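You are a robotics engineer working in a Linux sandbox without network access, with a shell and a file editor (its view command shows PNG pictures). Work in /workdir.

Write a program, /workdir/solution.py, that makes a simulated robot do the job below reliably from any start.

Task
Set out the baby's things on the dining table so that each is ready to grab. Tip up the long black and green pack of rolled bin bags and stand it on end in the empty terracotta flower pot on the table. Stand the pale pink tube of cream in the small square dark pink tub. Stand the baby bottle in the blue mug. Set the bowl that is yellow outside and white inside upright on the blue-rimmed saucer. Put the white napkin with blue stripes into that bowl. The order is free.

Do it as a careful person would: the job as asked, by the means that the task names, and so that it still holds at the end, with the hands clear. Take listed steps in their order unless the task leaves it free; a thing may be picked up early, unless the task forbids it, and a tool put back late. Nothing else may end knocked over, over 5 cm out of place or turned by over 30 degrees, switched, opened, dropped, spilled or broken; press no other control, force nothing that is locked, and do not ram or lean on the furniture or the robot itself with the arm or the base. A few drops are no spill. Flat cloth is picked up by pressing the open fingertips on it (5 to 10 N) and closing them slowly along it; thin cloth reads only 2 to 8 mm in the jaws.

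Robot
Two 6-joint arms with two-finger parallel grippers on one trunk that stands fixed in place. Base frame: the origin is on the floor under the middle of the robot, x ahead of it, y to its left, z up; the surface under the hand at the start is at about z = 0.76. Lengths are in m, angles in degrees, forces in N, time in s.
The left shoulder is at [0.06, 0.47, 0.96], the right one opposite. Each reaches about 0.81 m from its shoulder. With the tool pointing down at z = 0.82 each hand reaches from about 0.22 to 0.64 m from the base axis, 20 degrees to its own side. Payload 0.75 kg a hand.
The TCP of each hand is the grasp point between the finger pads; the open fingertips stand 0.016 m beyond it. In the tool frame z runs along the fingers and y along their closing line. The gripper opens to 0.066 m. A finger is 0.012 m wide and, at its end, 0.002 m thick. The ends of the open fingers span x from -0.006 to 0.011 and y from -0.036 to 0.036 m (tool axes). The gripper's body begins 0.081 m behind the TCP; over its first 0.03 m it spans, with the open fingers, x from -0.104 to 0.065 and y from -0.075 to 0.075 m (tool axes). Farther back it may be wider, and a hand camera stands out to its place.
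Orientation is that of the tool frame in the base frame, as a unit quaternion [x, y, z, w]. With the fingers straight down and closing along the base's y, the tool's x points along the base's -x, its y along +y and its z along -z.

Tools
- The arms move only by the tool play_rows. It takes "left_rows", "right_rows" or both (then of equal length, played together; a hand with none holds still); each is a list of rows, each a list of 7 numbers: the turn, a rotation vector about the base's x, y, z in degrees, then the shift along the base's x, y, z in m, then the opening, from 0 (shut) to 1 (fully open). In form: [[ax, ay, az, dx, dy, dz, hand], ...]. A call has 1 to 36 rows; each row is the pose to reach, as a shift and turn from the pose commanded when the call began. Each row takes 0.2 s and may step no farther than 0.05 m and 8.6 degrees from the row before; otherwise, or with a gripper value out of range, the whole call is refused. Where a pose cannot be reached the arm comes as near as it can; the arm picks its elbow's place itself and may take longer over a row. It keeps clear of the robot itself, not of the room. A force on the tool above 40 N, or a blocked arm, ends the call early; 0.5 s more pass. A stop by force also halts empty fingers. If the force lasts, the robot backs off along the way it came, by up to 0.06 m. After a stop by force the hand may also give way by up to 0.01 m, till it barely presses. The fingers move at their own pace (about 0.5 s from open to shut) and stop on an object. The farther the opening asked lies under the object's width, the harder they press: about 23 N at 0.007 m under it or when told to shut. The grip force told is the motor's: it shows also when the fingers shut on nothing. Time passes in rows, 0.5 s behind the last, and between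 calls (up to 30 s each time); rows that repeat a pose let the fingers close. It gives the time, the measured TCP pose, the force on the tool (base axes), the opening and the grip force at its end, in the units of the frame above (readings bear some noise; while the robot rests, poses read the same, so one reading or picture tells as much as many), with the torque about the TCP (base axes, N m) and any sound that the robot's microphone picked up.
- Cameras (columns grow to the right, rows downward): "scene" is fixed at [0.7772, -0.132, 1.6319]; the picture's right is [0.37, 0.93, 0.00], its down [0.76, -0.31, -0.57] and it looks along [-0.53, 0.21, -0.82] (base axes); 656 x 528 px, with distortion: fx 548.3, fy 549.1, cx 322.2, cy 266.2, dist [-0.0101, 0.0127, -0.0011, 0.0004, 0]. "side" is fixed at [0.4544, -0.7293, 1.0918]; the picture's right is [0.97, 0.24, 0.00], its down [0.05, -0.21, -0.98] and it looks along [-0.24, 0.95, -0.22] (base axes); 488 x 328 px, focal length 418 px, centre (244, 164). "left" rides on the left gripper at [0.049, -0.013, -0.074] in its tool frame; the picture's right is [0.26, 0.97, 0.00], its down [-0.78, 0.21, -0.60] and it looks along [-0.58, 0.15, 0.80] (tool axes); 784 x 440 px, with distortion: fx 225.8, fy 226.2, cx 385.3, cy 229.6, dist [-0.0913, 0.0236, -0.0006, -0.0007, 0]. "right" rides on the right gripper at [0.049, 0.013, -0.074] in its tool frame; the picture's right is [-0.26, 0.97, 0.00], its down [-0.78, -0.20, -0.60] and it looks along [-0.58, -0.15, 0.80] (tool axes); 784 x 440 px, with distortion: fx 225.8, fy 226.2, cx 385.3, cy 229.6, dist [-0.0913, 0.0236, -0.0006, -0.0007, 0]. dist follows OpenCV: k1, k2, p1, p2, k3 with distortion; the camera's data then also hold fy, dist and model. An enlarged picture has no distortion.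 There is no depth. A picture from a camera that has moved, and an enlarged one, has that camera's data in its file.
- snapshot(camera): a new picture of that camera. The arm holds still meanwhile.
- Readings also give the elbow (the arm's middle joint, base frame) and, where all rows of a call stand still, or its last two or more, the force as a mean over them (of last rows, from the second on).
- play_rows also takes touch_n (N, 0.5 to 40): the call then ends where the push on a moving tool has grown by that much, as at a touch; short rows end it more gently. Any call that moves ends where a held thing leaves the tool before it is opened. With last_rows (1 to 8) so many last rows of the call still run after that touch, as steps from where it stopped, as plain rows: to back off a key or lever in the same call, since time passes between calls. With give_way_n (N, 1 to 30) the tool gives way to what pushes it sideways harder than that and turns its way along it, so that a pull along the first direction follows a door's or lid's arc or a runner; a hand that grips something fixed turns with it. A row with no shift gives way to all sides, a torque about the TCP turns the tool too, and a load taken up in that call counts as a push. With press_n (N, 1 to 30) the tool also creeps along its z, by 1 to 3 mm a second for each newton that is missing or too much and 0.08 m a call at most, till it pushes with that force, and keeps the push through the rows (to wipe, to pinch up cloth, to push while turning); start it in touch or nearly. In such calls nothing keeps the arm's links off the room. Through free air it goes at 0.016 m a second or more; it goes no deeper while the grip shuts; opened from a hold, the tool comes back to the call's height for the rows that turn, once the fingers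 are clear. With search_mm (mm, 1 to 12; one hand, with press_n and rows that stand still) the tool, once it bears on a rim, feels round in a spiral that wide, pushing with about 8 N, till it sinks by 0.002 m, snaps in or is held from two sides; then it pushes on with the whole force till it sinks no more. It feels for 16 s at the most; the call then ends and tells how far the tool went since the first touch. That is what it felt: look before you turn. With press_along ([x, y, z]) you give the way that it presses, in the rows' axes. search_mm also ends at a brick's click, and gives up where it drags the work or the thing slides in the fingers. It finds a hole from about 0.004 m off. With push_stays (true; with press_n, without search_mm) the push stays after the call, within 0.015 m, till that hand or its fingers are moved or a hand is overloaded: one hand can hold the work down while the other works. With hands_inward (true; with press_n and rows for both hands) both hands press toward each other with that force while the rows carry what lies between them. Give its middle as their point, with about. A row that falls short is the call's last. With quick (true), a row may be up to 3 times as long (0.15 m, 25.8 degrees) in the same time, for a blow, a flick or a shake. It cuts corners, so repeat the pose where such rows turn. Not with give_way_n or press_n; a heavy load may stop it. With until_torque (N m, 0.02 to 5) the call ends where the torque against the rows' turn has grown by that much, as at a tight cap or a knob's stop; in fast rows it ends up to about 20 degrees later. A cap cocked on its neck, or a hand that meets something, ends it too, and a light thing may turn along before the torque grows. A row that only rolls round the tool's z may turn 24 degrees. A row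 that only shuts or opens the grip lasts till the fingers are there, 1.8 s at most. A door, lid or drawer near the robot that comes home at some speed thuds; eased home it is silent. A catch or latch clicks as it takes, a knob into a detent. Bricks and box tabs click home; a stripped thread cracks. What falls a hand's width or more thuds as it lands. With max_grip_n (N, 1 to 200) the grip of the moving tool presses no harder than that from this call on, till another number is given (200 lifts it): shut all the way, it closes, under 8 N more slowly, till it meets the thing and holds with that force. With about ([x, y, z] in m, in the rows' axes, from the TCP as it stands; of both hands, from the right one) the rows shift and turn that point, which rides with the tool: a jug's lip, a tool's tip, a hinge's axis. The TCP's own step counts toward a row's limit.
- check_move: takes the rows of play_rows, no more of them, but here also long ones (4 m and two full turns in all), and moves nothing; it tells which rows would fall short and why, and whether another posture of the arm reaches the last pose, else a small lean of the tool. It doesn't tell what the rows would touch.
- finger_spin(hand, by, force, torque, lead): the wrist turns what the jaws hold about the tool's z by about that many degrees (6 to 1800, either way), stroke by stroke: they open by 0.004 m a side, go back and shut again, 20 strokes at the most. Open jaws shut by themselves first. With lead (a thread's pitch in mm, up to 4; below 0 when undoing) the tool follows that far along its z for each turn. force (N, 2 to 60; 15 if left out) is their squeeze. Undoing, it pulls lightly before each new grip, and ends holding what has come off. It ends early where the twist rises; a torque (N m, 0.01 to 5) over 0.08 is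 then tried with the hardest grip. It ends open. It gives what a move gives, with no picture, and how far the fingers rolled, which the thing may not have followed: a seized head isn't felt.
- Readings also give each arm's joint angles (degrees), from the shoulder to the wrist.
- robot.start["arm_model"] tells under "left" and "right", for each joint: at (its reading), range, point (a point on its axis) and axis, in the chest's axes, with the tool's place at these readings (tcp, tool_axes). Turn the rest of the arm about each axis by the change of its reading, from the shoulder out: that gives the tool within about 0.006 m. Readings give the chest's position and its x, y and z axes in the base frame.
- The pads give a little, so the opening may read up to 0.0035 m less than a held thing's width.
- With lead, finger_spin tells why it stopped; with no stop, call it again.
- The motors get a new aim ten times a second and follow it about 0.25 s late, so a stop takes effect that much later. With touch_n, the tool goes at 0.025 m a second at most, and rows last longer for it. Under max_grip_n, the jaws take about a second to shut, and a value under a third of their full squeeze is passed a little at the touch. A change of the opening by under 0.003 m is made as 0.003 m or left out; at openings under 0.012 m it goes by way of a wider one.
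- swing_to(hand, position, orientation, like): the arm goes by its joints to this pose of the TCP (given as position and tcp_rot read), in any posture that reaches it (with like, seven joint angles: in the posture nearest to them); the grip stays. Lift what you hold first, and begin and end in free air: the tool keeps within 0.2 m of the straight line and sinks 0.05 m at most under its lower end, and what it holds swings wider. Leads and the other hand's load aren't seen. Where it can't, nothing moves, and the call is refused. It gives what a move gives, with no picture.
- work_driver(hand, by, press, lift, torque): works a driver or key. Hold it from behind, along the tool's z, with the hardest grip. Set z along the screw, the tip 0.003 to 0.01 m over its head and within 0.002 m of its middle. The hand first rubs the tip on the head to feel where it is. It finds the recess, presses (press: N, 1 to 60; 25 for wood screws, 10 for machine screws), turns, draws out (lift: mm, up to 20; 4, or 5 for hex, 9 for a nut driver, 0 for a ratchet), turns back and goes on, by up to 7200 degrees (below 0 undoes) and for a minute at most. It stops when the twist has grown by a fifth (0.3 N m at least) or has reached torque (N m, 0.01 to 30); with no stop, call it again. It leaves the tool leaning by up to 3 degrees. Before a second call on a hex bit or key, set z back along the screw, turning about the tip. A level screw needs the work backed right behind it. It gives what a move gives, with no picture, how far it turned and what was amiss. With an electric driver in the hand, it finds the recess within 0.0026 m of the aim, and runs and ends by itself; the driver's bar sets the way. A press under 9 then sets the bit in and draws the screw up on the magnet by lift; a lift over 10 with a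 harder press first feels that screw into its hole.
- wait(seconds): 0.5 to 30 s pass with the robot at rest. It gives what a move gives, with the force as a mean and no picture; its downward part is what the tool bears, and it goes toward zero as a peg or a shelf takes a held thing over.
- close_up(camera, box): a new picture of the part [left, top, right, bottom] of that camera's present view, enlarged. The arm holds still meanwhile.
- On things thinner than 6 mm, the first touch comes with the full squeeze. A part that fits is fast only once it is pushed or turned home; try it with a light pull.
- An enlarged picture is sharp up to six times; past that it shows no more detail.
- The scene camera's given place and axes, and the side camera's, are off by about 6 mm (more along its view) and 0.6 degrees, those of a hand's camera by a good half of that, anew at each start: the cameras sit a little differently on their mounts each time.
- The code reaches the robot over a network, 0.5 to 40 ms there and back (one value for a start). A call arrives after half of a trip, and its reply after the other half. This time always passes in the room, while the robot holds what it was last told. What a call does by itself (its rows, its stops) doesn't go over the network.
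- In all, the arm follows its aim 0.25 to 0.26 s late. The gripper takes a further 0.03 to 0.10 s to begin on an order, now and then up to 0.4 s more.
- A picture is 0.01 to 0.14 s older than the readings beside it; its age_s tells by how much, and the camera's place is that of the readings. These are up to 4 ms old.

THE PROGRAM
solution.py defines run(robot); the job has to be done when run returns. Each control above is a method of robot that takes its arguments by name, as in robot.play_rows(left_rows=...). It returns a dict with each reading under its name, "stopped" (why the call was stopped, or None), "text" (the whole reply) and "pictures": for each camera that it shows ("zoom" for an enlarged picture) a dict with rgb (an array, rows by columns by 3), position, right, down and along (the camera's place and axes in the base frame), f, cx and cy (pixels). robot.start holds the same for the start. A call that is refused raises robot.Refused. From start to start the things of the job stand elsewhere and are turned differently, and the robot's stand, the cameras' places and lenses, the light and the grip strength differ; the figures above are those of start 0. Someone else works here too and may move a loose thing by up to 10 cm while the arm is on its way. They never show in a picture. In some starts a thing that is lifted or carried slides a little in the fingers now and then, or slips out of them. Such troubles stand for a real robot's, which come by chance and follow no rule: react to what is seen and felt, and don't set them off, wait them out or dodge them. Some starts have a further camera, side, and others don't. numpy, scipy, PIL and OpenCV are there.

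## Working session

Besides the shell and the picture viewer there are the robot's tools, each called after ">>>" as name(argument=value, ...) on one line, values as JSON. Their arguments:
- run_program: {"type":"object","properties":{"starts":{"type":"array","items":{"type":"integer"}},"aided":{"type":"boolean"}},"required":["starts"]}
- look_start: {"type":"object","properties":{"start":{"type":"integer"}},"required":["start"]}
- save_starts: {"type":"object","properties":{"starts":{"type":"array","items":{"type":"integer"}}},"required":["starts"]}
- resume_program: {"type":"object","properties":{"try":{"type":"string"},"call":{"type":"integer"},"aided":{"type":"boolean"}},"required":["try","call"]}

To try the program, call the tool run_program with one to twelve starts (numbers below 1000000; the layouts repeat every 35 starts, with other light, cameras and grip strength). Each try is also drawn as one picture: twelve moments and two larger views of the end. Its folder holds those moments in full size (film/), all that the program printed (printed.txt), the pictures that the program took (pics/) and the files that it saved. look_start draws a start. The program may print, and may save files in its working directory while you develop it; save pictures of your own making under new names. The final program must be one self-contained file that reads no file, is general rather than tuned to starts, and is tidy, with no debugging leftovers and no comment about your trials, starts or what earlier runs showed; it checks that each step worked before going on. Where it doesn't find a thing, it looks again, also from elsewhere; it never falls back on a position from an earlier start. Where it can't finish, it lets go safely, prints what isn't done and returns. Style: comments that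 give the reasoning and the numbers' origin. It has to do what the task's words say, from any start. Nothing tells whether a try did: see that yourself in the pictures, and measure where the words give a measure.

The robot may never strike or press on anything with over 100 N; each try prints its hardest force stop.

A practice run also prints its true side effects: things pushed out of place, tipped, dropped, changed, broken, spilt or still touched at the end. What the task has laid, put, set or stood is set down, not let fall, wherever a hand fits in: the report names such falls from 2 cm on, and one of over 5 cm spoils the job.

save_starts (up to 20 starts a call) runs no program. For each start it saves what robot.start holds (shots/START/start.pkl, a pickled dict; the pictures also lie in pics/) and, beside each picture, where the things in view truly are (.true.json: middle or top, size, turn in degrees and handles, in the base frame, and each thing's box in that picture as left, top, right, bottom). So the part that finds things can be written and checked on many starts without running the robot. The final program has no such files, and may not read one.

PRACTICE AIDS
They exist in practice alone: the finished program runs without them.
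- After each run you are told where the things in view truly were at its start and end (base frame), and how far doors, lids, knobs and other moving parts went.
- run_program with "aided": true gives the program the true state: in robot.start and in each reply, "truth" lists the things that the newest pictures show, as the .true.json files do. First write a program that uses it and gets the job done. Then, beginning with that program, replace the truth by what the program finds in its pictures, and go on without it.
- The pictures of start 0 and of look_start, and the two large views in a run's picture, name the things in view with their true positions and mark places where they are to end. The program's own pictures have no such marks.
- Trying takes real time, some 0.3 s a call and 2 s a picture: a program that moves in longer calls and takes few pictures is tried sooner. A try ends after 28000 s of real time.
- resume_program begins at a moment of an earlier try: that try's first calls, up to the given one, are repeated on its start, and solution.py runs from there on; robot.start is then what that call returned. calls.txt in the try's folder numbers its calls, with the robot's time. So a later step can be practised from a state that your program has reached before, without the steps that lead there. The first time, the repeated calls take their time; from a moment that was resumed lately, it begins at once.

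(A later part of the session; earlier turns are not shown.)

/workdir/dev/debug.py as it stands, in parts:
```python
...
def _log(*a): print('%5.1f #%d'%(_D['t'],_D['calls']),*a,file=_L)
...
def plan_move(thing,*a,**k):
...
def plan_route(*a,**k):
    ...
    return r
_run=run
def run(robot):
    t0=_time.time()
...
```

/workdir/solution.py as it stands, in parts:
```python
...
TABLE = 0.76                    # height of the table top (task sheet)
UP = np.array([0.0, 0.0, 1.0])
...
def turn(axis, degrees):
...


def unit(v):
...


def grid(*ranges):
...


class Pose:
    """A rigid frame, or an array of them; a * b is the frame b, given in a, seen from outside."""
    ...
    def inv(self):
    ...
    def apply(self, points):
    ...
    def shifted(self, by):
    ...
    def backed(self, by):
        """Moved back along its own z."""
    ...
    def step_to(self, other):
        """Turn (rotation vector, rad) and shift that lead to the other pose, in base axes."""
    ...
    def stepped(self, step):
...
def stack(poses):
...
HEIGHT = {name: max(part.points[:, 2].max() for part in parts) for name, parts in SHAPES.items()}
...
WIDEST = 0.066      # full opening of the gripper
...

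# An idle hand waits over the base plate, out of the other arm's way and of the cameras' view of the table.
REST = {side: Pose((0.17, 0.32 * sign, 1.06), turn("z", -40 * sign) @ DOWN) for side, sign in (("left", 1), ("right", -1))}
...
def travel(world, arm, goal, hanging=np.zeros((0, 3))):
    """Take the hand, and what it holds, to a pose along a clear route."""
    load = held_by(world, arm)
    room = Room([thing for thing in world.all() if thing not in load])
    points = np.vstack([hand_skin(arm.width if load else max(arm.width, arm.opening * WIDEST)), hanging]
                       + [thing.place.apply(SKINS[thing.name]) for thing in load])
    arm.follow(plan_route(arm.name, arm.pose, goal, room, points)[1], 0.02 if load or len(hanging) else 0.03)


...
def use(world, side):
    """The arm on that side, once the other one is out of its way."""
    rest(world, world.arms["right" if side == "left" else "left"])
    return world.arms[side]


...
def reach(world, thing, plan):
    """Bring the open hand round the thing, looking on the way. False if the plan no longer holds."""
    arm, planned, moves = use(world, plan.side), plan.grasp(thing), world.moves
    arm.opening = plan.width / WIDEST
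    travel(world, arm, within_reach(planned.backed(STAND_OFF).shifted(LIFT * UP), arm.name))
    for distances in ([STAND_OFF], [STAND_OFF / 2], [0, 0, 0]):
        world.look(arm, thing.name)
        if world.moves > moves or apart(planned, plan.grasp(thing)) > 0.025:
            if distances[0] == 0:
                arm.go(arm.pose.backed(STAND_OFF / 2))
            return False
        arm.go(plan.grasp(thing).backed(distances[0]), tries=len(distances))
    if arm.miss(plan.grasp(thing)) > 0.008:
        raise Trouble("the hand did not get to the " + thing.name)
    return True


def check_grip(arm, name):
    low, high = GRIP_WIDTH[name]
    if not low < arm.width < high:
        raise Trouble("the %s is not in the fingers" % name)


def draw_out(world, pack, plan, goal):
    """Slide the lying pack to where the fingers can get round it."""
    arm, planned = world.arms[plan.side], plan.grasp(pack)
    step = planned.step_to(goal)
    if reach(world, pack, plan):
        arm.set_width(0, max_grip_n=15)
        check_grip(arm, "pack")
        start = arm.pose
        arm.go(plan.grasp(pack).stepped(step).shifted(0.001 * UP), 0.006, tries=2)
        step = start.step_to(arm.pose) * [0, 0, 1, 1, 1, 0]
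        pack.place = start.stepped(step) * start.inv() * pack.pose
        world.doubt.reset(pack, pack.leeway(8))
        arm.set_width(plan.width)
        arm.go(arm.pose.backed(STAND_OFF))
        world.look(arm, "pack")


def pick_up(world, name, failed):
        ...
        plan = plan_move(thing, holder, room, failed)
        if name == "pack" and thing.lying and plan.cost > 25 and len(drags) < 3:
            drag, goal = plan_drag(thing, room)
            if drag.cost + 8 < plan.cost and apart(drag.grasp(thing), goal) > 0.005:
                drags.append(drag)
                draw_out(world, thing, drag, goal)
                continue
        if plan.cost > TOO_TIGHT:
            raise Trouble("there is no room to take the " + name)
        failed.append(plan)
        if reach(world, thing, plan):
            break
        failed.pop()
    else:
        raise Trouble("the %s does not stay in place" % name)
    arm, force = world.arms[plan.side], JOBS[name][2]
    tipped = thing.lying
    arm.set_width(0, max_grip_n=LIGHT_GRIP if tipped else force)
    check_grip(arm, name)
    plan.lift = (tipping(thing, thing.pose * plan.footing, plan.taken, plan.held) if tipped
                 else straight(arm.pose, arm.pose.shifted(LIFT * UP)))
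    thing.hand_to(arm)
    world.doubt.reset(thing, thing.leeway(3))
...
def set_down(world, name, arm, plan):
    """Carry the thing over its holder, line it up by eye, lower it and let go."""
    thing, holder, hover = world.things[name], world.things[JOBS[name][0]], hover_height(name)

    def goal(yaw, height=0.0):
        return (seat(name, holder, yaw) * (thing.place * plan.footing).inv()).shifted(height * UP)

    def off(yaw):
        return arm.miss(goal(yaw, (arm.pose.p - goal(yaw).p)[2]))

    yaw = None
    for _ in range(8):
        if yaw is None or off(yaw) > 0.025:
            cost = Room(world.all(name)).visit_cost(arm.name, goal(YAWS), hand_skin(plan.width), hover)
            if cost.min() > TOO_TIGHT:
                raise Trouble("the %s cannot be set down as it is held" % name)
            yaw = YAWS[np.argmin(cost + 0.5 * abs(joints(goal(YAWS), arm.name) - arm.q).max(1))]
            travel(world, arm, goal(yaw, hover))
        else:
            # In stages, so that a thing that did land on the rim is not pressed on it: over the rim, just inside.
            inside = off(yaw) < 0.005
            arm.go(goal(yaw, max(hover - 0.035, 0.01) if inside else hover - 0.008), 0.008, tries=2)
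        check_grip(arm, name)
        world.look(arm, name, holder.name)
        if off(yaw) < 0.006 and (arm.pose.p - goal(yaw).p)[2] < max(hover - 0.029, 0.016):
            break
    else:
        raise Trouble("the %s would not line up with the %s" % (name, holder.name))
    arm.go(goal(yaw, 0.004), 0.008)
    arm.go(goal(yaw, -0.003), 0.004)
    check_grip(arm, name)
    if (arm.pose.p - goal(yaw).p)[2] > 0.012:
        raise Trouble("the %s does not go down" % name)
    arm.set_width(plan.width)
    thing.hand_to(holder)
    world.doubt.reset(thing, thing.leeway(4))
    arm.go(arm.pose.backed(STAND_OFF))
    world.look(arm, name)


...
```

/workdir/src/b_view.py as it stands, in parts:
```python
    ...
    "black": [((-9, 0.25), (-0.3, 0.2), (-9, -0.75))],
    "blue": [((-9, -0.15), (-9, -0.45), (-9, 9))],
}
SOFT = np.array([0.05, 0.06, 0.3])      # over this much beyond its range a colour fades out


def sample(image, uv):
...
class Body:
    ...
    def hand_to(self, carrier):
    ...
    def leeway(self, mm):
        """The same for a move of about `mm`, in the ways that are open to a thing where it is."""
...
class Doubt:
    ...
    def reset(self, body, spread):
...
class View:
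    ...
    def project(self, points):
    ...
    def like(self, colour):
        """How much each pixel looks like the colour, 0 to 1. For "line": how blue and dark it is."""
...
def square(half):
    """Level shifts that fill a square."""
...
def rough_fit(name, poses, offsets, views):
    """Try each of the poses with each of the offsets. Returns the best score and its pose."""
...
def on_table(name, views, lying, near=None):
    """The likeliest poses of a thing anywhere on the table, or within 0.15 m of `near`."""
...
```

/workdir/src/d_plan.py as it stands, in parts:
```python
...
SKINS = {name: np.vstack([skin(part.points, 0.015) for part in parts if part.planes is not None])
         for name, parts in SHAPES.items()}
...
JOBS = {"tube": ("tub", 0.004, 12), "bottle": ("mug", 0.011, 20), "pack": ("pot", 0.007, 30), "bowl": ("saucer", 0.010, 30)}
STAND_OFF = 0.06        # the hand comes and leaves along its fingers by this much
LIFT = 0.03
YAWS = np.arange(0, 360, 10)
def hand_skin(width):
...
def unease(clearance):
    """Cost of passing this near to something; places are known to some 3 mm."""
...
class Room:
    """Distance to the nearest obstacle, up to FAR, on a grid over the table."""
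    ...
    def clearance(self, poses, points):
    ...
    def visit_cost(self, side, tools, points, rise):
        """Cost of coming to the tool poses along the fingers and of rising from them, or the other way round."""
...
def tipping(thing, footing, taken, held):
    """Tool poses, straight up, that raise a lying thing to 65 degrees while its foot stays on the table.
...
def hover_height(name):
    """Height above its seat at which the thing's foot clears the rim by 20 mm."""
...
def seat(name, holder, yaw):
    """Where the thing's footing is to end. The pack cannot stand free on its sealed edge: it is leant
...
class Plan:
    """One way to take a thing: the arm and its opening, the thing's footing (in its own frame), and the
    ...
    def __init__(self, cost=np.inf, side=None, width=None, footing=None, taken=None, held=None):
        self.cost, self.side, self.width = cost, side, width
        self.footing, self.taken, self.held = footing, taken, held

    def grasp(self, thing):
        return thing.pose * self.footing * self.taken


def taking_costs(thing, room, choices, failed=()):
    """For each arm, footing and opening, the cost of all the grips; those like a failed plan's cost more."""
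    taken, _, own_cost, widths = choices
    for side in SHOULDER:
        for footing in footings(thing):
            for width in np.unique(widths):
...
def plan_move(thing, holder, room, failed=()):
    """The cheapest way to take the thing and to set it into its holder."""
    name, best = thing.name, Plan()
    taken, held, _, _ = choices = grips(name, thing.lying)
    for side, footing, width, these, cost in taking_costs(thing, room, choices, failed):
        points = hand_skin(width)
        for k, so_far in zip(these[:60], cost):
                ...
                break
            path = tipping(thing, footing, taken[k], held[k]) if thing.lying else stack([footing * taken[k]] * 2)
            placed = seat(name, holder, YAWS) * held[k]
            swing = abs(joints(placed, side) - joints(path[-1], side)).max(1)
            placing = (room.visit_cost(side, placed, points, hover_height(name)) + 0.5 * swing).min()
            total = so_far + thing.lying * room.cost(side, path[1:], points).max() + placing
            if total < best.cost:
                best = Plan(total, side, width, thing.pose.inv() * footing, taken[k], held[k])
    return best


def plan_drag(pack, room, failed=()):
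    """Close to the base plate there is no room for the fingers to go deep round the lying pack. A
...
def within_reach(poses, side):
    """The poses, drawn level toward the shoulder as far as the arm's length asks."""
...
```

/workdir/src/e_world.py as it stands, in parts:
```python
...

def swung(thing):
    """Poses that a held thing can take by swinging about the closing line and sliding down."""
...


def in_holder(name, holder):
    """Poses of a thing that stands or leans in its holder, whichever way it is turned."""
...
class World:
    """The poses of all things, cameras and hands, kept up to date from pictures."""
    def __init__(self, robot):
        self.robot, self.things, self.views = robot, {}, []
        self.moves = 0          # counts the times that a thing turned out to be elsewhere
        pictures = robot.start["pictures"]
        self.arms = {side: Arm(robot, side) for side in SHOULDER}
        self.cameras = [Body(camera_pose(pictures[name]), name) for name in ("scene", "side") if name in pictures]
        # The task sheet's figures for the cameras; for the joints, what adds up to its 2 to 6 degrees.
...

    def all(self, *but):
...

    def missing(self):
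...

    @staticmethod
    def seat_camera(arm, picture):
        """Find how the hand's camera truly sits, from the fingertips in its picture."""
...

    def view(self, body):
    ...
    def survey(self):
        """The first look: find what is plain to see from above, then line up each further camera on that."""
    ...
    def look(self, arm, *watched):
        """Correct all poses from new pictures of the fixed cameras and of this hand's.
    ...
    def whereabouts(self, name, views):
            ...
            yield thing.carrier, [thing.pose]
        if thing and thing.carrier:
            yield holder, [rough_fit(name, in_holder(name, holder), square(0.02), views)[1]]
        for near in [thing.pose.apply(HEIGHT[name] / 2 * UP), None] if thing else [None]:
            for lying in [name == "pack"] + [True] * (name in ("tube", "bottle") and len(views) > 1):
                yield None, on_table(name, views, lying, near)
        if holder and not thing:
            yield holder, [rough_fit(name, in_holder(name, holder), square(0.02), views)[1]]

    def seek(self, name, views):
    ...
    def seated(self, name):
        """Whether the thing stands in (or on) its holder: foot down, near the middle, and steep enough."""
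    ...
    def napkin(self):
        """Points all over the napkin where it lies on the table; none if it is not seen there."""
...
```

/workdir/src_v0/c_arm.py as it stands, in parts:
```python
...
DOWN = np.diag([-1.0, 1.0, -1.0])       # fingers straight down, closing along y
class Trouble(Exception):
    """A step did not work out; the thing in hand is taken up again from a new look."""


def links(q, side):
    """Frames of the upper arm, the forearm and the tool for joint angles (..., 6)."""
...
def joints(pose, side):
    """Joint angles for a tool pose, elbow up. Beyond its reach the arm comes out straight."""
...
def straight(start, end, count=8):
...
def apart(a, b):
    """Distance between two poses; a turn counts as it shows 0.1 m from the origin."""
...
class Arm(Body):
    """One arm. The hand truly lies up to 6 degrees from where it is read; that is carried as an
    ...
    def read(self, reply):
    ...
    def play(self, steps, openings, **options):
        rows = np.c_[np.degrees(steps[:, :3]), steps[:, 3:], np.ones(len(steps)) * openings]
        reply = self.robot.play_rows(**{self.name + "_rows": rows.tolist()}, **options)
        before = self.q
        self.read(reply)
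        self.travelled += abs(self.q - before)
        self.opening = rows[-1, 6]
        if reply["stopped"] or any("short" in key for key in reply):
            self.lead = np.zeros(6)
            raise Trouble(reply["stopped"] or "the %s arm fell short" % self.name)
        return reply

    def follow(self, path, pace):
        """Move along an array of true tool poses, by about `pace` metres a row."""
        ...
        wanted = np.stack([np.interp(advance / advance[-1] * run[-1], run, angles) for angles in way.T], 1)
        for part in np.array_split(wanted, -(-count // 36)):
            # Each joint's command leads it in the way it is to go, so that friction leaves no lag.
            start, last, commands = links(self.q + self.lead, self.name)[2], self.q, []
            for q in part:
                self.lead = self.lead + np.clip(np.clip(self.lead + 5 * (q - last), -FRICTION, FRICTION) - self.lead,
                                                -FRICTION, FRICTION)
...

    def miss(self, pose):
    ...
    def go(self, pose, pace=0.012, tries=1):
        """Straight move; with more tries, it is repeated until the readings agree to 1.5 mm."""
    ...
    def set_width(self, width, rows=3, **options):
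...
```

View /tmp/a.png

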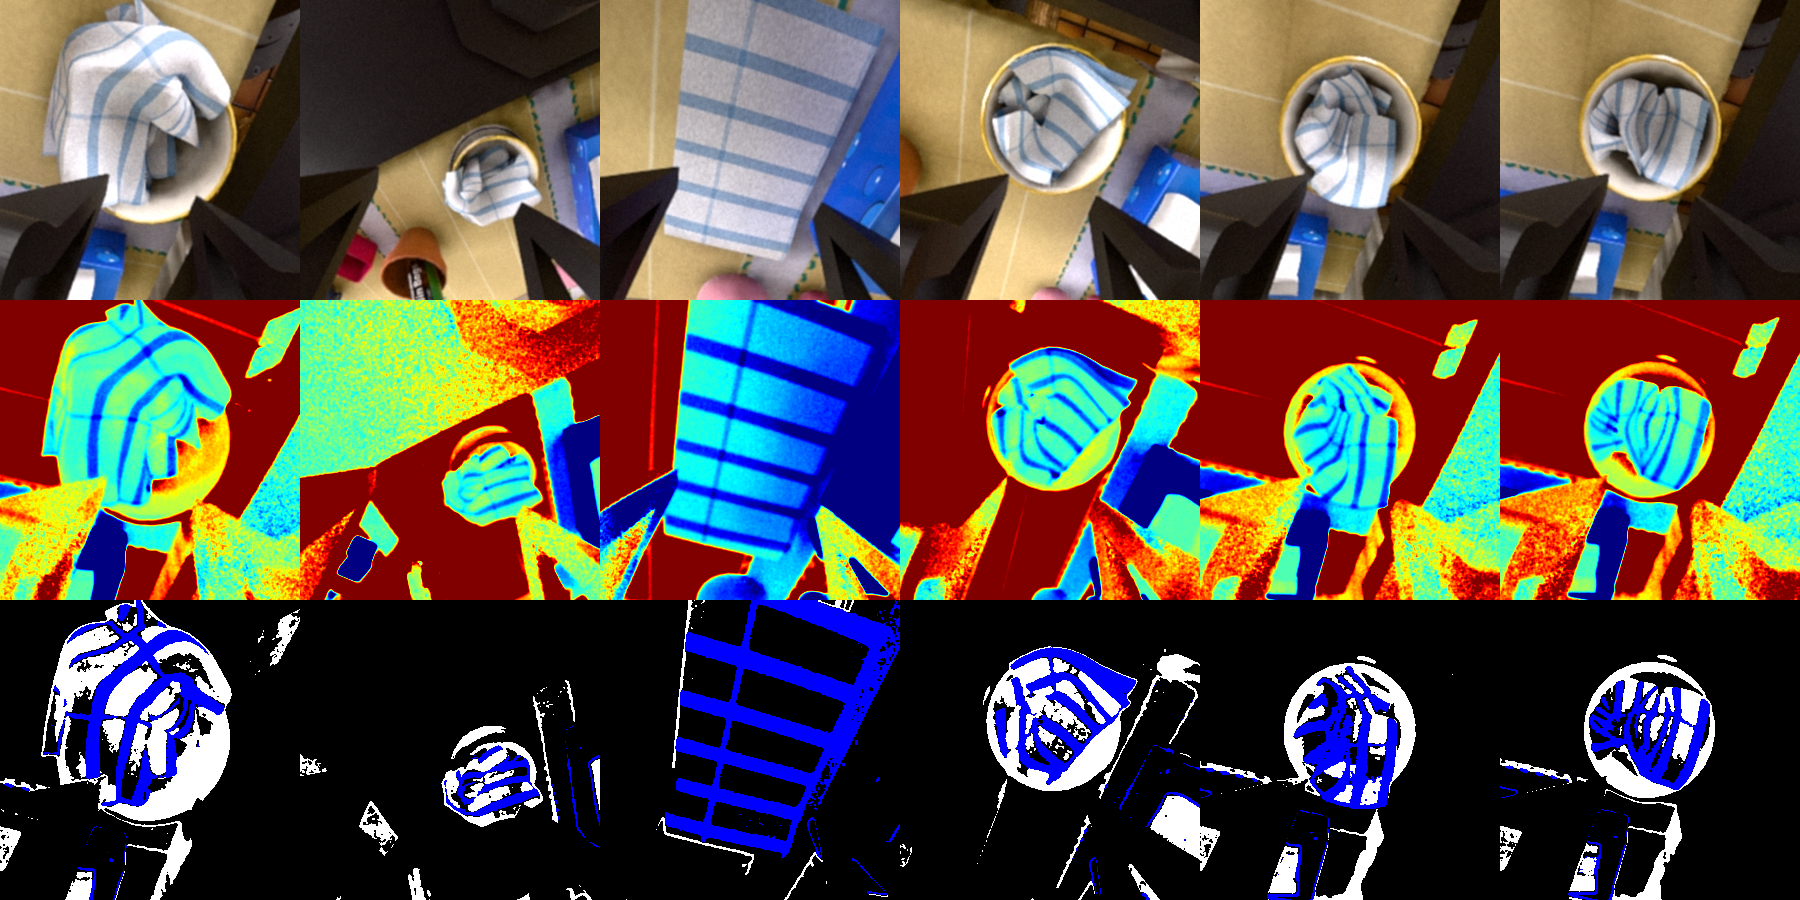

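```bash
cd /workdir && cp -r src src_v1 && python3 - <<'E'
import re
def sub(f,a,b,n=1):
    s=open(f).read(); assert s.count(a)>=1,(f,a); open(f,'w').write(s.replace(a,b) if n==0 else s.replace(a,b,n))
# ---- arm
f='src/c_arm.py'
sub(f,'''        reply = self.robot.play_rows(**{self.name + "_rows": rows.tolist()}, **options)
''','''        try:
            reply = self.robot.play_rows(**{self.name + "_rows": rows.tolist()}, **options)
        except self.robot.Refused as refusal:
            raise Trouble(refusal) from None
''')
sub(f,'''            raise Trouble(reply["stopped"] or "the %s arm fell short" % self.name)
        return reply
''','''            reason = reply["stopped"] or "the %s arm fell short" % self.name
            raise (Slip if "left the tool" in reason else Trouble)(reason)
        return reply
''')
sub(f,'''    """A step did not work out; the thing in hand is taken up again from a new look."""
''','''    """A step did not work out; it is taken up again from a new look."""


class Slip(Trouble):
    """What the hand held is gone."""
''')
sub(f,'''        for part in np.array_split(wanted, -(-count // 36)):
            # Each joint's command leads it in the way it is to go, so that friction leaves no lag.
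            start, last, commands = links(self.q + self.lead, self.name)[2], self.q, []
            for q in part:
''','''        # The arm's sag changes along a long way, so the last rows of one are a call of their own that makes up for it.
        cut = count - 6 if count > 16 else count
        reached = self.q
        for part in np.array_split(wanted[:cut], -(-cut // 36)) + [wanted[cut:]] * (cut < count):
            start, last, commands = links(self.q + self.lead, self.name)[2], self.q, []
            fading = np.maximum(1 - np.arange(1, len(part) + 1) / 4, 0)[:, None] * (self.q - reached)
            reached = part[-1]
            for q in part + fading:
                # Each joint's command leads it in the way it is to go, so that friction leaves no lag.
''')
# ---- colours
sub('src/b_view.py','''    "blue": [((-9, -0.15), (-9, -0.45), (-9, 9))],
''','''    "blue": [((-9, -0.15), (-9, -0.45), (-9, 9))],
    "stripe": [((-0.4, -0.07), (-0.45, -0.06), (-1.3, 9))],
    "napkin": [((-0.4, 0.14), (-0.45, 0.16), (-1.1, 9))],
''')
# ---- plan
f='src/d_plan.py'
sub(f,'''        self.footing, self.taken, self.held = footing, taken, held

    def grasp(self, thing):
        return thing.pose * self.footing * self.taken
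''','''        self.footing, self.taken, self.held = footing, taken, held

    def grasp(self, thing):
        return thing.pose * self.footing * self.taken

    def raising(self, thing):
        """Tool poses from the grasp until the thing is on end, with its foot still where it rests."""
        if thing.lying:
            return tipping(thing, thing.pose * self.footing, self.taken, self.held)
        return stack([self.grasp(thing)] * 2)
''')
sub(f,'''            path = tipping(thing, footing, taken[k], held[k]) if thing.lying else stack([footing * taken[k]] * 2)
            placed = seat(name, holder, YAWS) * held[k]
            swing = abs(joints(placed, side) - joints(path[-1], side)).max(1)
            placing = (room.visit_cost(side, placed, points, hover_height(name)) + 0.5 * swing).min()
            total = so_far + thing.lying * room.cost(side, path[1:], points).max() + placing
            if total < best.cost:
                best = Plan(total, side, width, thing.pose.inv() * footing, taken[k], held[k])
''','''            plan = Plan(so_far, side, width, thing.pose.inv() * footing, taken[k], held[k])
            path, placed = plan.raising(thing), seat(name, holder, YAWS) * held[k]
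            swing = abs(joints(placed, side) - joints(path[-1], side)).max(1)
            plan.cost += (room.visit_cost(side, placed, points, hover_height(name)) + 0.5 * swing).min()
            plan.cost += room.cost(side, path[1:], points).max() if thing.lying else 0
            best = min(best, plan, key=lambda each: each.cost)
''')
# ---- world
f='src/e_world.py'
sub(f,'''        self.moves = 0          # counts the times that a thing turned out to be elsewhere
''','''        self.moves = 0          # counts the times that a thing turned out to be elsewhere
        self.last_seen = {}     # where things were when they slipped from the hand
        self.napkin_stowed = False
''')
sub(f,'''        if thing and thing.carrier:
            yield holder, [rough_fit(name, in_holder(name, holder), square(0.02), views)[1]]
        for near in [thing.pose.apply(HEIGHT[name] / 2 * UP), None] if thing else [None]:
            for lying in [name == "pack"] + [True] * (name in ("tube", "bottle") and len(views) > 1):
                yield None, on_table(name, views, lying, near)
        if holder and not thing:
            yield holder, [rough_fit(name, in_holder(name, holder), square(0.02), views)[1]]
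''','''        last = middle(thing) if thing else self.last_seen.get(name)
        if holder and last is not None and np.linalg.norm((last - holder.pose.p)[:2]) < 0.1:
            yield holder, [rough_fit(name, in_holder(name, holder), square(0.02), views)[1]]
        for near in [None] if last is None else [last, None]:
            for lying in [name == "pack"] + [True] * (name in ("tube", "bottle") and len(views) > 1):
                yield None, on_table(name, views, lying, near)
''')
sub(f,'''def swung(thing):''','''def middle(thing):
    return thing.pose.apply(HEIGHT[thing.name] / 2 * UP)


def swung(thing):''')
sub(f,'''    @staticmethod
    def seat_camera''','''    def lose(self, name):
        self.last_seen[name] = middle(self.things.pop(name))

    def undone(self):
        return [name for name in JOBS if not self.seated(name)] + ["napkin"] * (not self.napkin_stowed)

    @staticmethod
    def seat_camera''')
s=open(f).read()
s+='''
    def napkin_at_bowl(self):
        """From the hand's picture of the bowl from above: the share of its opening that shows stripes, and the
        cloth that lies out over the rim, as level offsets from the middle, each times the area that it stands for."""
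        view = self.views[-1]
        angle, radius = np.meshgrid(np.radians(np.arange(0, 360, 3)), np.arange(0.01, 0.11, 0.001))
        outward = np.stack([np.cos(angle), np.sin(angle), 0 * angle], -1)
        uv = view.project(self.things["bowl"].pose.p + HEIGHT["bowl"] * UP + radius[..., None] * outward)
        seen = sample(view.free, uv) > 0.99
        stripes = seen & (sample(view.like("stripe"), uv) > 0.5)
        # The yellow rim parts the white inside from the tablecloth's pale border, except where cloth covers it.
        pale = seen & (sample(view.like("napkin"), uv) > 0.5) & (cv2.dilate(stripes.astype(np.uint8), np.ones((33, 11))) > 0)
        over = np.minimum.accumulate(pale | (radius < 0.06)) & (radius > 0.067)
        area = radius * np.radians(3) * 0.001
        return np.average(stripes[radius < 0.06], weights=area[radius < 0.06]), (outward * area[..., None])[over]
'''
open(f,'w').write(s)
E
cat > src/f_job.py <<'E'


# ------------------------------------------------------------------ the job

# An idle hand waits over the base plate, out of the other arm's way and of the cameras' view of the table.
REST = {side: Pose((0.17, 0.32 * sign, 1.06), turn("z", -40 * sign) @ DOWN) for side, sign in (("left", 1), ("right", -1))}
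# Places to look from for a thing that is not found; they are above anything on the table.
LOOKOUTS = [(side, Pose((x, y, 1.04), turn("z", yaw) @ DOWN)) for side, x, y, yaw in (
    ("left", 0.19, 0.16, -10), ("right", 0.20, -0.12, 10), ("left", 0.33, 0.34, -20), ("right", 0.36, -0.05, 30))]
# What the opening reads with the thing in the fingers; shut on nothing it reads under EMPTY.
GRIP_WIDTH = {"tube": (0.015, 0.05), "bottle": (0.04, 0.059), "pack": (0.035, 0.058), "bowl": (0.0012, 0.02)}
EMPTY = 0.0005
LIGHT_GRIP = 9          # N: holds the pack's weight several times over, but lets it swing
TOO_TIGHT = 100         # a cost from which a move would touch something
NAPKIN_HANGS = 0.33     # a fold or two open as it is lifted, and it hangs up to 0.25 m; the bowl's rim adds 0.07
TRIES = 5


def held_by(world, arm):
    return [thing for thing in world.all() if thing.carrier is arm]


def travel(world, arm, goal):
    """Take the hand, and what it holds, to a pose along a clear route."""
    load = held_by(world, arm)
    room = Room([thing for thing in world.all() if thing not in load])
    points = np.vstack([hand_skin(arm.width if load else max(arm.width, arm.opening * WIDEST))]
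                       + [thing.place.apply(SKINS[thing.name]) for thing in load])
    arm.follow(plan_route(arm.name, arm.pose, goal, room, points)[1], 0.02 if load else 0.03)


def rest(world, arm):
    if arm.miss(REST[arm.name]) > 0.05:
        arm.opening = 1.0
        travel(world, arm, REST[arm.name])


def use(world, side):
    """The arm on that side, once the other one is out of its way."""
    rest(world, world.arms["right" if side == "left" else "left"])
    return world.arms[side]


def look_around(world, satisfied):
    for side, pose in LOOKOUTS:
        if not satisfied():
            arm = use(world, side)
            travel(world, arm, pose)
            world.look(arm)


def require(world, *names):
    """Look for whatever is missing, as it may be in the way; the named things cannot be done without."""
    look_around(world, lambda: not world.missing())
    for name in set(names) & set(world.missing()):
        raise Trouble("the %s is not found" % name)


def reach(world, thing, plan):
    """Bring the open hand round the thing, looking on the way. False if the plan no longer holds."""
    arm, planned, moves = use(world, plan.side), plan.grasp(thing), world.moves
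    arm.opening = plan.width / WIDEST
    travel(world, arm, within_reach(planned.backed(STAND_OFF).shifted(LIFT * UP), arm.name))
    for distances in ([STAND_OFF], [STAND_OFF / 2], [0, 0, 0]):
        world.look(arm, thing.name)
        if world.moves > moves or apart(planned, plan.grasp(thing)) > 0.025:
            if distances[0] == 0:
                arm.go(arm.pose.backed(STAND_OFF / 2))
            return False
        arm.go(plan.grasp(thing).backed(distances[0]), tries=len(distances))
    if arm.miss(plan.grasp(thing)) > 0.008:
        raise Trouble("the hand did not get to the " + thing.name)
    return True


def grip(arm, name, force):
    arm.set_width(0, max_grip_n=force)
    low, high = GRIP_WIDTH[name]
    if not low < arm.width < high:
        raise Trouble("the fingers did not close on the " + name)


def check_hold(arm, name):
    if arm.width < EMPTY:
        raise Slip("the %s is not in the fingers" % name)


def release(world, arm, thing, width, carrier=None):
    arm.set_width(width)
    thing.hand_to(carrier)
    world.doubt.reset(thing, thing.leeway(6))
    arm.go(arm.pose.backed(STAND_OFF))
    world.look(arm, thing.name)


def draw_out(world, pack, plan, goal):
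    """Slide the lying pack to where the fingers can get round it."""
    arm, step = world.arms[plan.side], plan.grasp(pack).step_to(goal)
    if reach(world, pack, plan):
        grip(arm, "pack", 15)
        start = arm.pose
        arm.go(plan.grasp(pack).stepped(step).shifted(0.001 * UP), 0.006, tries=2)
        step = start.step_to(arm.pose) * [0, 0, 1, 1, 1, 0]
        pack.place = start.stepped(step) * start.inv() * pack.pose
        release(world, arm, pack, plan.width)


def approach(world, name, tried):
    """Plan how to take the thing and bring the hand round it. Plans that were tried before are avoided."""
    drags = []
    for _ in range(7):
        thing, holder, room = world.things[name], world.things[JOBS[name][0]], Room(world.all(name))
        plan = plan_move(thing, holder, room, tried)
        if name == "pack" and thing.lying and plan.cost > 25 and len(drags) < 3:
            drag, goal = plan_drag(thing, room, drags)
            if drag.cost + 8 < plan.cost and apart(drag.grasp(thing), goal) > 0.005:
                drags.append(drag)
                draw_out(world, thing, drag, goal)
                continue
        if plan.cost > TOO_TIGHT:
            raise Trouble("there is no room to take the " + name)
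        tried.append(plan)
        if reach(world, thing, plan):
            return plan
        tried.pop()
    raise Trouble("the %s does not stay in place" % name)


def set_down(world, thing, plan):
    """Carry the thing over its holder, line it up by eye, lower it and let go."""
    name, arm = thing.name, world.arms[plan.side]
    holder, hover = world.things[JOBS[name][0]], hover_height(name)

    def goal(yaw, height=0.0):
        return (seat(name, holder, yaw) * (thing.place * plan.footing).inv()).shifted(height * UP)

    def above(yaw):
        return (arm.pose.p - goal(yaw).p)[2]

    def off(yaw):
        return arm.miss(goal(yaw, above(yaw)))

    yaw = None
    for _ in range(9):
        check_hold(arm, name)
        world.look(arm, name, *[holder.name] * (yaw is not None))
        if yaw is None or off(yaw) > 0.025:
            cost = Room(world.all(name)).visit_cost(arm.name, goal(YAWS), hand_skin(plan.width), hover)
            if cost.min() > TOO_TIGHT:
                raise Trouble("the %s cannot be set down as it is held" % name)
            yaw = YAWS[np.argmin(cost + 0.5 * abs(joints(goal(YAWS), arm.name) - arm.q).max(1))]
            travel(world, arm, goal(yaw, hover))
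        elif off(yaw) < 0.006 and above(yaw) < max(hover - 0.029, 0.016):
            break
        else:
            # In stages, so that a thing that did land on the rim is not pressed on it: over the rim, just inside.
            arm.go(goal(yaw, max(hover - 0.035, 0.01) if off(yaw) < 0.005 else hover - 0.008), 0.008, tries=2)
    else:
        raise Trouble("the %s would not line up with the %s" % (name, holder.name))
    arm.go(goal(yaw, 0.004), 0.008)
    arm.go(goal(yaw, -0.003), 0.004)
    check_hold(arm, name)
    if above(yaw) > 0.012:
        raise Trouble("the %s does not go down" % name)
    release(world, arm, thing, plan.width, holder)


def put_back(world, thing, plan, path):
    """Leave a held thing on the table, the way it was raised, at the nearest place that is clear."""
    arm, room = world.arms[plan.side], Room(world.all(thing.name))
    body = (path[-1] * thing.place).apply(SKINS[thing.name])
    path = path.shifted((TABLE - body[:, 2].min()) * UP)
    shifts = np.c_[tuple(grid(np.arange(-0.2, 0.21, 0.02), np.arange(-0.2, 0.21, 0.02), [0.0]))]
    resting_skin = (path[0] * (plan.footing * plan.taken).inv()).apply(SKINS[thing.name])
    cost = (20 * np.linalg.norm(shifts, axis=1) + room.visit_cost(arm.name, path[0].shifted(shifts), hand_skin(plan.width), LIFT)
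            + unease(room.clearance(Pose(shifts), resting_skin[resting_skin[:, 2] > TABLE + 0.012])))
    path = path.shifted(shifts[cost.argmin()])
    travel(world, arm, path[-1].shifted(LIFT * UP))
    arm.go(path[-1], 0.006, tries=2)
    arm.set_width(0, rows=1, max_grip_n=LIGHT_GRIP)
    arm.follow(path[::-1], 0.008)


def set_out(world, name, tried):
    """Take one of the solid things, tip it up if it lies, and stand it in its holder."""
    require(world, name, JOBS[name][0])
    plan = approach(world, name, tried)
    arm, thing, force = world.arms[plan.side], world.things[name], JOBS[name][2]
    path, lying = plan.raising(thing), thing.lying
    grip(arm, name, LIGHT_GRIP if lying else force)
    thing.hand_to(arm)
    world.doubt.reset(thing, thing.leeway(3))
    for attempt in range(3):
        try:
            if lying and not attempt:
                arm.follow(path, 0.01)
                arm.go(path[-1])
                thing.place = (plan.footing * plan.held).inv()
            else:
                arm.go(arm.pose.shifted(LIFT * UP), 0.01)
            if lying:
                arm.set_width(0, rows=1, max_grip_n=force)
            return set_down(world, thing, plan)
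        except Trouble as trouble:
            if isinstance(trouble, Slip) or thing.carrier is not arm:
                raise
            print("Trying again:", trouble)
    put_back(world, thing, plan, path)
    raise Trouble("the %s was put back, to be taken another way" % name)


def hand_over(world, arm, place, height, across=None):
    """The easiest pose with the fingers straight down at a place, closing along `across` if that is given."""
    poses = Pose(place * [1, 1, 0] + height * UP, turn("z", YAWS) @ DOWN)
    in_bowl = "bowl" in world.things and np.linalg.norm((place - world.things["bowl"].pose.p)[:2]) < 0.03
    cost = Room(world.all("bowl", "saucer") if in_bowl else world.all()).visit_cost(arm.name, poses, hand_skin(WIDEST), 0.1)
    cost += 0.5 * abs(joints(poses, arm.name) - arm.q).max(1)
    if across is not None:
        cost += 12 * np.linalg.norm(np.cross(poses.R[..., 1], across), axis=1)
    if cost.min() > TOO_TIGHT:
        raise Trouble("there is no room for the hand at the napkin")
    return poses[cost.argmin()]


def pinch_off_table(world, arm):
    """Gather the napkin in its middle, along its length: across its width the folds make it too stiff."""
    pose = None
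    for _ in range(5):
        look_around(world, lambda: len(world.napkin()))
        cloth = world.napkin()
        if not len(cloth):
            raise Trouble("the napkin is not found")
        lengthwise = np.linalg.svd(cloth - cloth.mean(0), full_matrices=False)[2][0]
        last, pose = pose, hand_over(world, use(world, arm.name), cloth.mean(0), TABLE + 0.024, lengthwise)
        if last is not None and apart(last, pose) < 0.04:
            break
        arm.opening = 1.0
        travel(world, arm, pose.shifted(0.1 * UP))
        world.look(arm)
    else:
        raise Trouble("the napkin does not stay in place")
    arm.go(pose.shifted(0.02 * UP))
    arm.go(pose)
    # A second stroke gathers it further and catches more layers, so that it opens less when lifted.
    for stroke in range(4):
        if stroke:
            arm.play(np.zeros((4, 6)), 1.0)
        arm.play(np.zeros((8, 6)), 1.0, press_n=8)
        arm.play(np.zeros((17, 6)), np.maximum(1 - np.arange(1, 18) / 14, 0), press_n=8, max_grip_n=200)
        if stroke and arm.width > EMPTY:
            break


def pinch_in_bowl(world, arm, toward):
    """Take hold of the folds that stand up in the bowl, with the fingertips just clear of its floor."""
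    bowl = world.things["bowl"].pose.p
    arm.opening = 0.05 / WIDEST
    pose = hand_over(world, arm, bowl + 0.008 * toward, bowl[2] + 0.031, toward)
    travel(world, arm, pose.shifted(0.09 * UP))
    arm.go(pose, 0.008, tries=2)
    arm.set_width(0, rows=6, max_grip_n=200)


def inspect_bowl(world, arm):
    """Look into the bowl from above. Returns whether the napkin shows in it, and the way it hangs out, if it does."""
    for _ in range(3):
        bowl = world.things["bowl"].pose.p
        pose = hand_over(world, arm, bowl, bowl[2] + 0.04).shifted(0.18 * UP)
        arm.opening = 1.0
        travel(world, arm, pose)
        world.look(arm, "bowl")
        if np.linalg.norm(world.things["bowl"].pose.p - bowl) < 0.02:
            break
    share, outside = world.napkin_at_bowl()
    # Stripes cover a fifth of the cloth. A corner over the rim is some 5 cm2; a flap down the outside, 30.
    inside, hangs_out = share > 0.03, np.linalg.norm(outside, axis=1).sum() > 0.0014
    world.napkin_stowed = inside and not hangs_out and len(world.napkin()) < 1500
    return inside, unit(outside.sum(0)) if hangs_out else np.zeros(3)


def stow_napkin(world, tried):
    """Lift the napkin until it hangs free, lower it into the bowl and lay the pinched part on its floor."""
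    require(world, "bowl")
    arm = use(world, "left")
    inside, hangs_out = inspect_bowl(world, arm) if tried else (False, np.zeros(3))
    if world.napkin_stowed:
        return
    tried.append(inside and not (tried[-1] and len(world.napkin())))       # where one way failed, the other is next
    if tried[-1]:
        pinch_in_bowl(world, arm, hangs_out)
    else:
        pinch_off_table(world, arm)
    check_hold(arm, "napkin")
    arm.go(within_reach(arm.pose.shifted((TABLE + NAPKIN_HANGS - arm.pose.p[2]) * UP), arm.name), 0.02)
    # A part that hung out before is likely to hang to that side again, so the hand keeps to the other.
    for _ in range(3):
        check_hold(arm, "napkin")
        bowl = world.things["bowl"].pose.p
        pose = hand_over(world, arm, bowl, bowl[2] + 0.04)
        travel(world, arm, pose.shifted((NAPKIN_HANGS - 0.04) * UP - 0.035 * hangs_out))
        world.look(arm)
        if np.linalg.norm(world.things["bowl"].pose.p - bowl) < 0.015:
            break
    check_hold(arm, "napkin")
    arm.go(pose.shifted(0.1 * UP - 0.035 * hangs_out), 0.015)
    arm.go(pose.shifted(world.things["bowl"].pose.p - bowl))
    arm.set_width(0.04)
    arm.go(arm.pose.shifted(0.1 * UP))
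    inspect_bowl(world, arm)


def stand_back(world):
    """Open the hands, draw them out the way they came, take them to rest and look at everything."""
    for arm in world.arms.values():
        for thing in held_by(world, arm):
            world.lose(thing.name)
        if arm.pose.p[2] < TABLE + 0.24:
            arm.set_width(min(max(arm.width + 0.025, arm.opening * WIDEST), WIDEST))
            arm.go(within_reach(arm.pose.backed(STAND_OFF), arm.name))
    for arm in world.arms.values():
        rest(world, arm)
    for arm in world.arms.values():
        world.look(arm, *JOBS)


def attempt(step, *arguments):
    """Run a step; returns whether it went through."""
    try:
        step(*arguments)
    except Trouble as trouble:
        print("Trouble:", trouble)
        return False
    return True


def run(robot):
    world = World(robot)
    for arm in world.arms.values():
        attempt(rest, world, arm)
    world.survey()
    tried, tries = {name: [] for name in [*JOBS, "napkin"]}, dict.fromkeys([*JOBS, "napkin"], 0)

    def pending():
        return [name for name in world.undone() if tries[name] < TRIES]

    while pending():
        # What has failed waits for the rest, which may make room for it; the napkin needs the bowl in place.
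        name = min(pending(), key=lambda each: TRIES if each == "napkin" else tries[each])
        tries[name] += 1
        if name == "napkin":
            went_through = attempt(stow_napkin, world, tried[name])
        else:
            world.napkin_stowed &= name != "bowl"
            went_through = attempt(set_out, world, name, tried[name])
        if not went_through or not pending():
            any(attempt(stand_back, world) for _ in range(3))
    print("Not done: " + ", ".join(world.undone()) if world.undone() else "All five things are set out.")
E
python3 - <<'E'
s=open('/workdir/dev/debug.py').read()
s=s.replace("_run=run\n","""_nab=World.napkin_at_bowl
def _nab2(self):
    r=_nab(self); _log('BOWL share %.3f out %.1f cm2'%(r[0],1e4*np.linalg.norm(r[1],axis=1).sum()),r[1].sum(0)*1e4,'table',len(self.napkin()),_D['truth'].get('napkin',{}).get('corners')); return r
World.napkin_at_bowl=_nab2
_ho=hand_over
def hand_over(*a):
    r=_ho(*a); _log('  hand_over',r.p*1000,'closing',r.R[:,1]); return r
_play=Arm.play
def _play2(self,*a,**k):
    r=_play(self,*a,**k)
    if 'press_n' in k: _log('  press',self.pose.p*1000,'w %.1f'%(self.width*1000),r[self.name+'_wrist_force'])
    return r
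Arm.play=_play2
_print=print
def print(*a,**k):
    _print(*a,**k)
    if 'file' not in k: _log('PRINT',*a)
_run=run
""")
open('/workdir/dev/debug.py','w').write(s)
E
cat build.sh; ./build.sh && python3 -c "
import os; os.chdir('/tmp'); exec(open('/workdir/solution.py').read())"; python3 -m pyflakes solution.py 2>&1 | head
```

```text
#!/bin/bash
cd /workdir
if [ "$1" = final ]; then cat src/[a-z]_*.py > solution.py; else cat src/[a-z]_*.py $1 dev/debug.py > solution.py; fi
python3 -c "import ast;ast.parse(open('solution.py').read())" && wc -l solution.py
1588 solution.py
python3.13: No module named pyflakes
```

```bash
cd /workdir && python3 - <<'E'
def sub(f,a,b):
    s=open(f).read(); assert s.count(a)==1,(f,a); open(f,'w').write(s.replace(a,b))
f='src/f_job.py'
sub(f,"inside and not hangs_out and len(world.napkin()) < 1500","inside and not hangs_out")
sub(f,'''def stand_back(world):
    """Open the hands, draw them out the way they came, take them to rest and look at everything."""
    for arm in world.arms.values():
        for thing in held_by(world, arm):
            world.lose(thing.name)
        if arm.pose.p[2] < TABLE + 0.24:
            arm.set_width(min(max(arm.width + 0.025, arm.opening * WIDEST), WIDEST))
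            arm.go(within_reach(arm.pose.backed(STAND_OFF), arm.name))
    for arm in world.arms.values():
''','''def get_clear(world, arm):
    """Open the hand and draw it back or up, whichever is freer. What it held has to be found again."""
    arm.set_width(min(max(arm.width + 0.025, arm.opening * WIDEST), WIDEST))
    room, points = Room(world.all()), hand_skin(arm.width)
    ways = [straight(arm.pose, within_reach(arm.pose.backed(back).shifted((STAND_OFF - back) * UP), arm.name))
            for back in (STAND_OFF, STAND_OFF / 2, 0)]
    for thing in held_by(world, arm):
        world.lose(thing.name)
    arm.follow(min(ways, key=lambda way: np.minimum(room.cost(arm.name, way, points), 200).sum()), 0.01)
    arm.go(within_reach(arm.pose.shifted(STAND_OFF * UP), arm.name), 0.02)


def stand_back(world, in_trouble):
    """Take both hands to rest and look at everything."""
    for arm in world.arms.values():
        if held_by(world, arm) or in_trouble and arm.pose.p[2] < TABLE + 0.22:
            get_clear(world, arm)
    for arm in world.arms.values():
''')
sub(f,'''            any(attempt(stand_back, world) for _ in range(3))
''','''            for in_trouble in (not went_through, True, True):
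                if attempt(stand_back, world, in_trouble):
                    break
''')
E
./build.sh
```

```text
1599 solution.py
```

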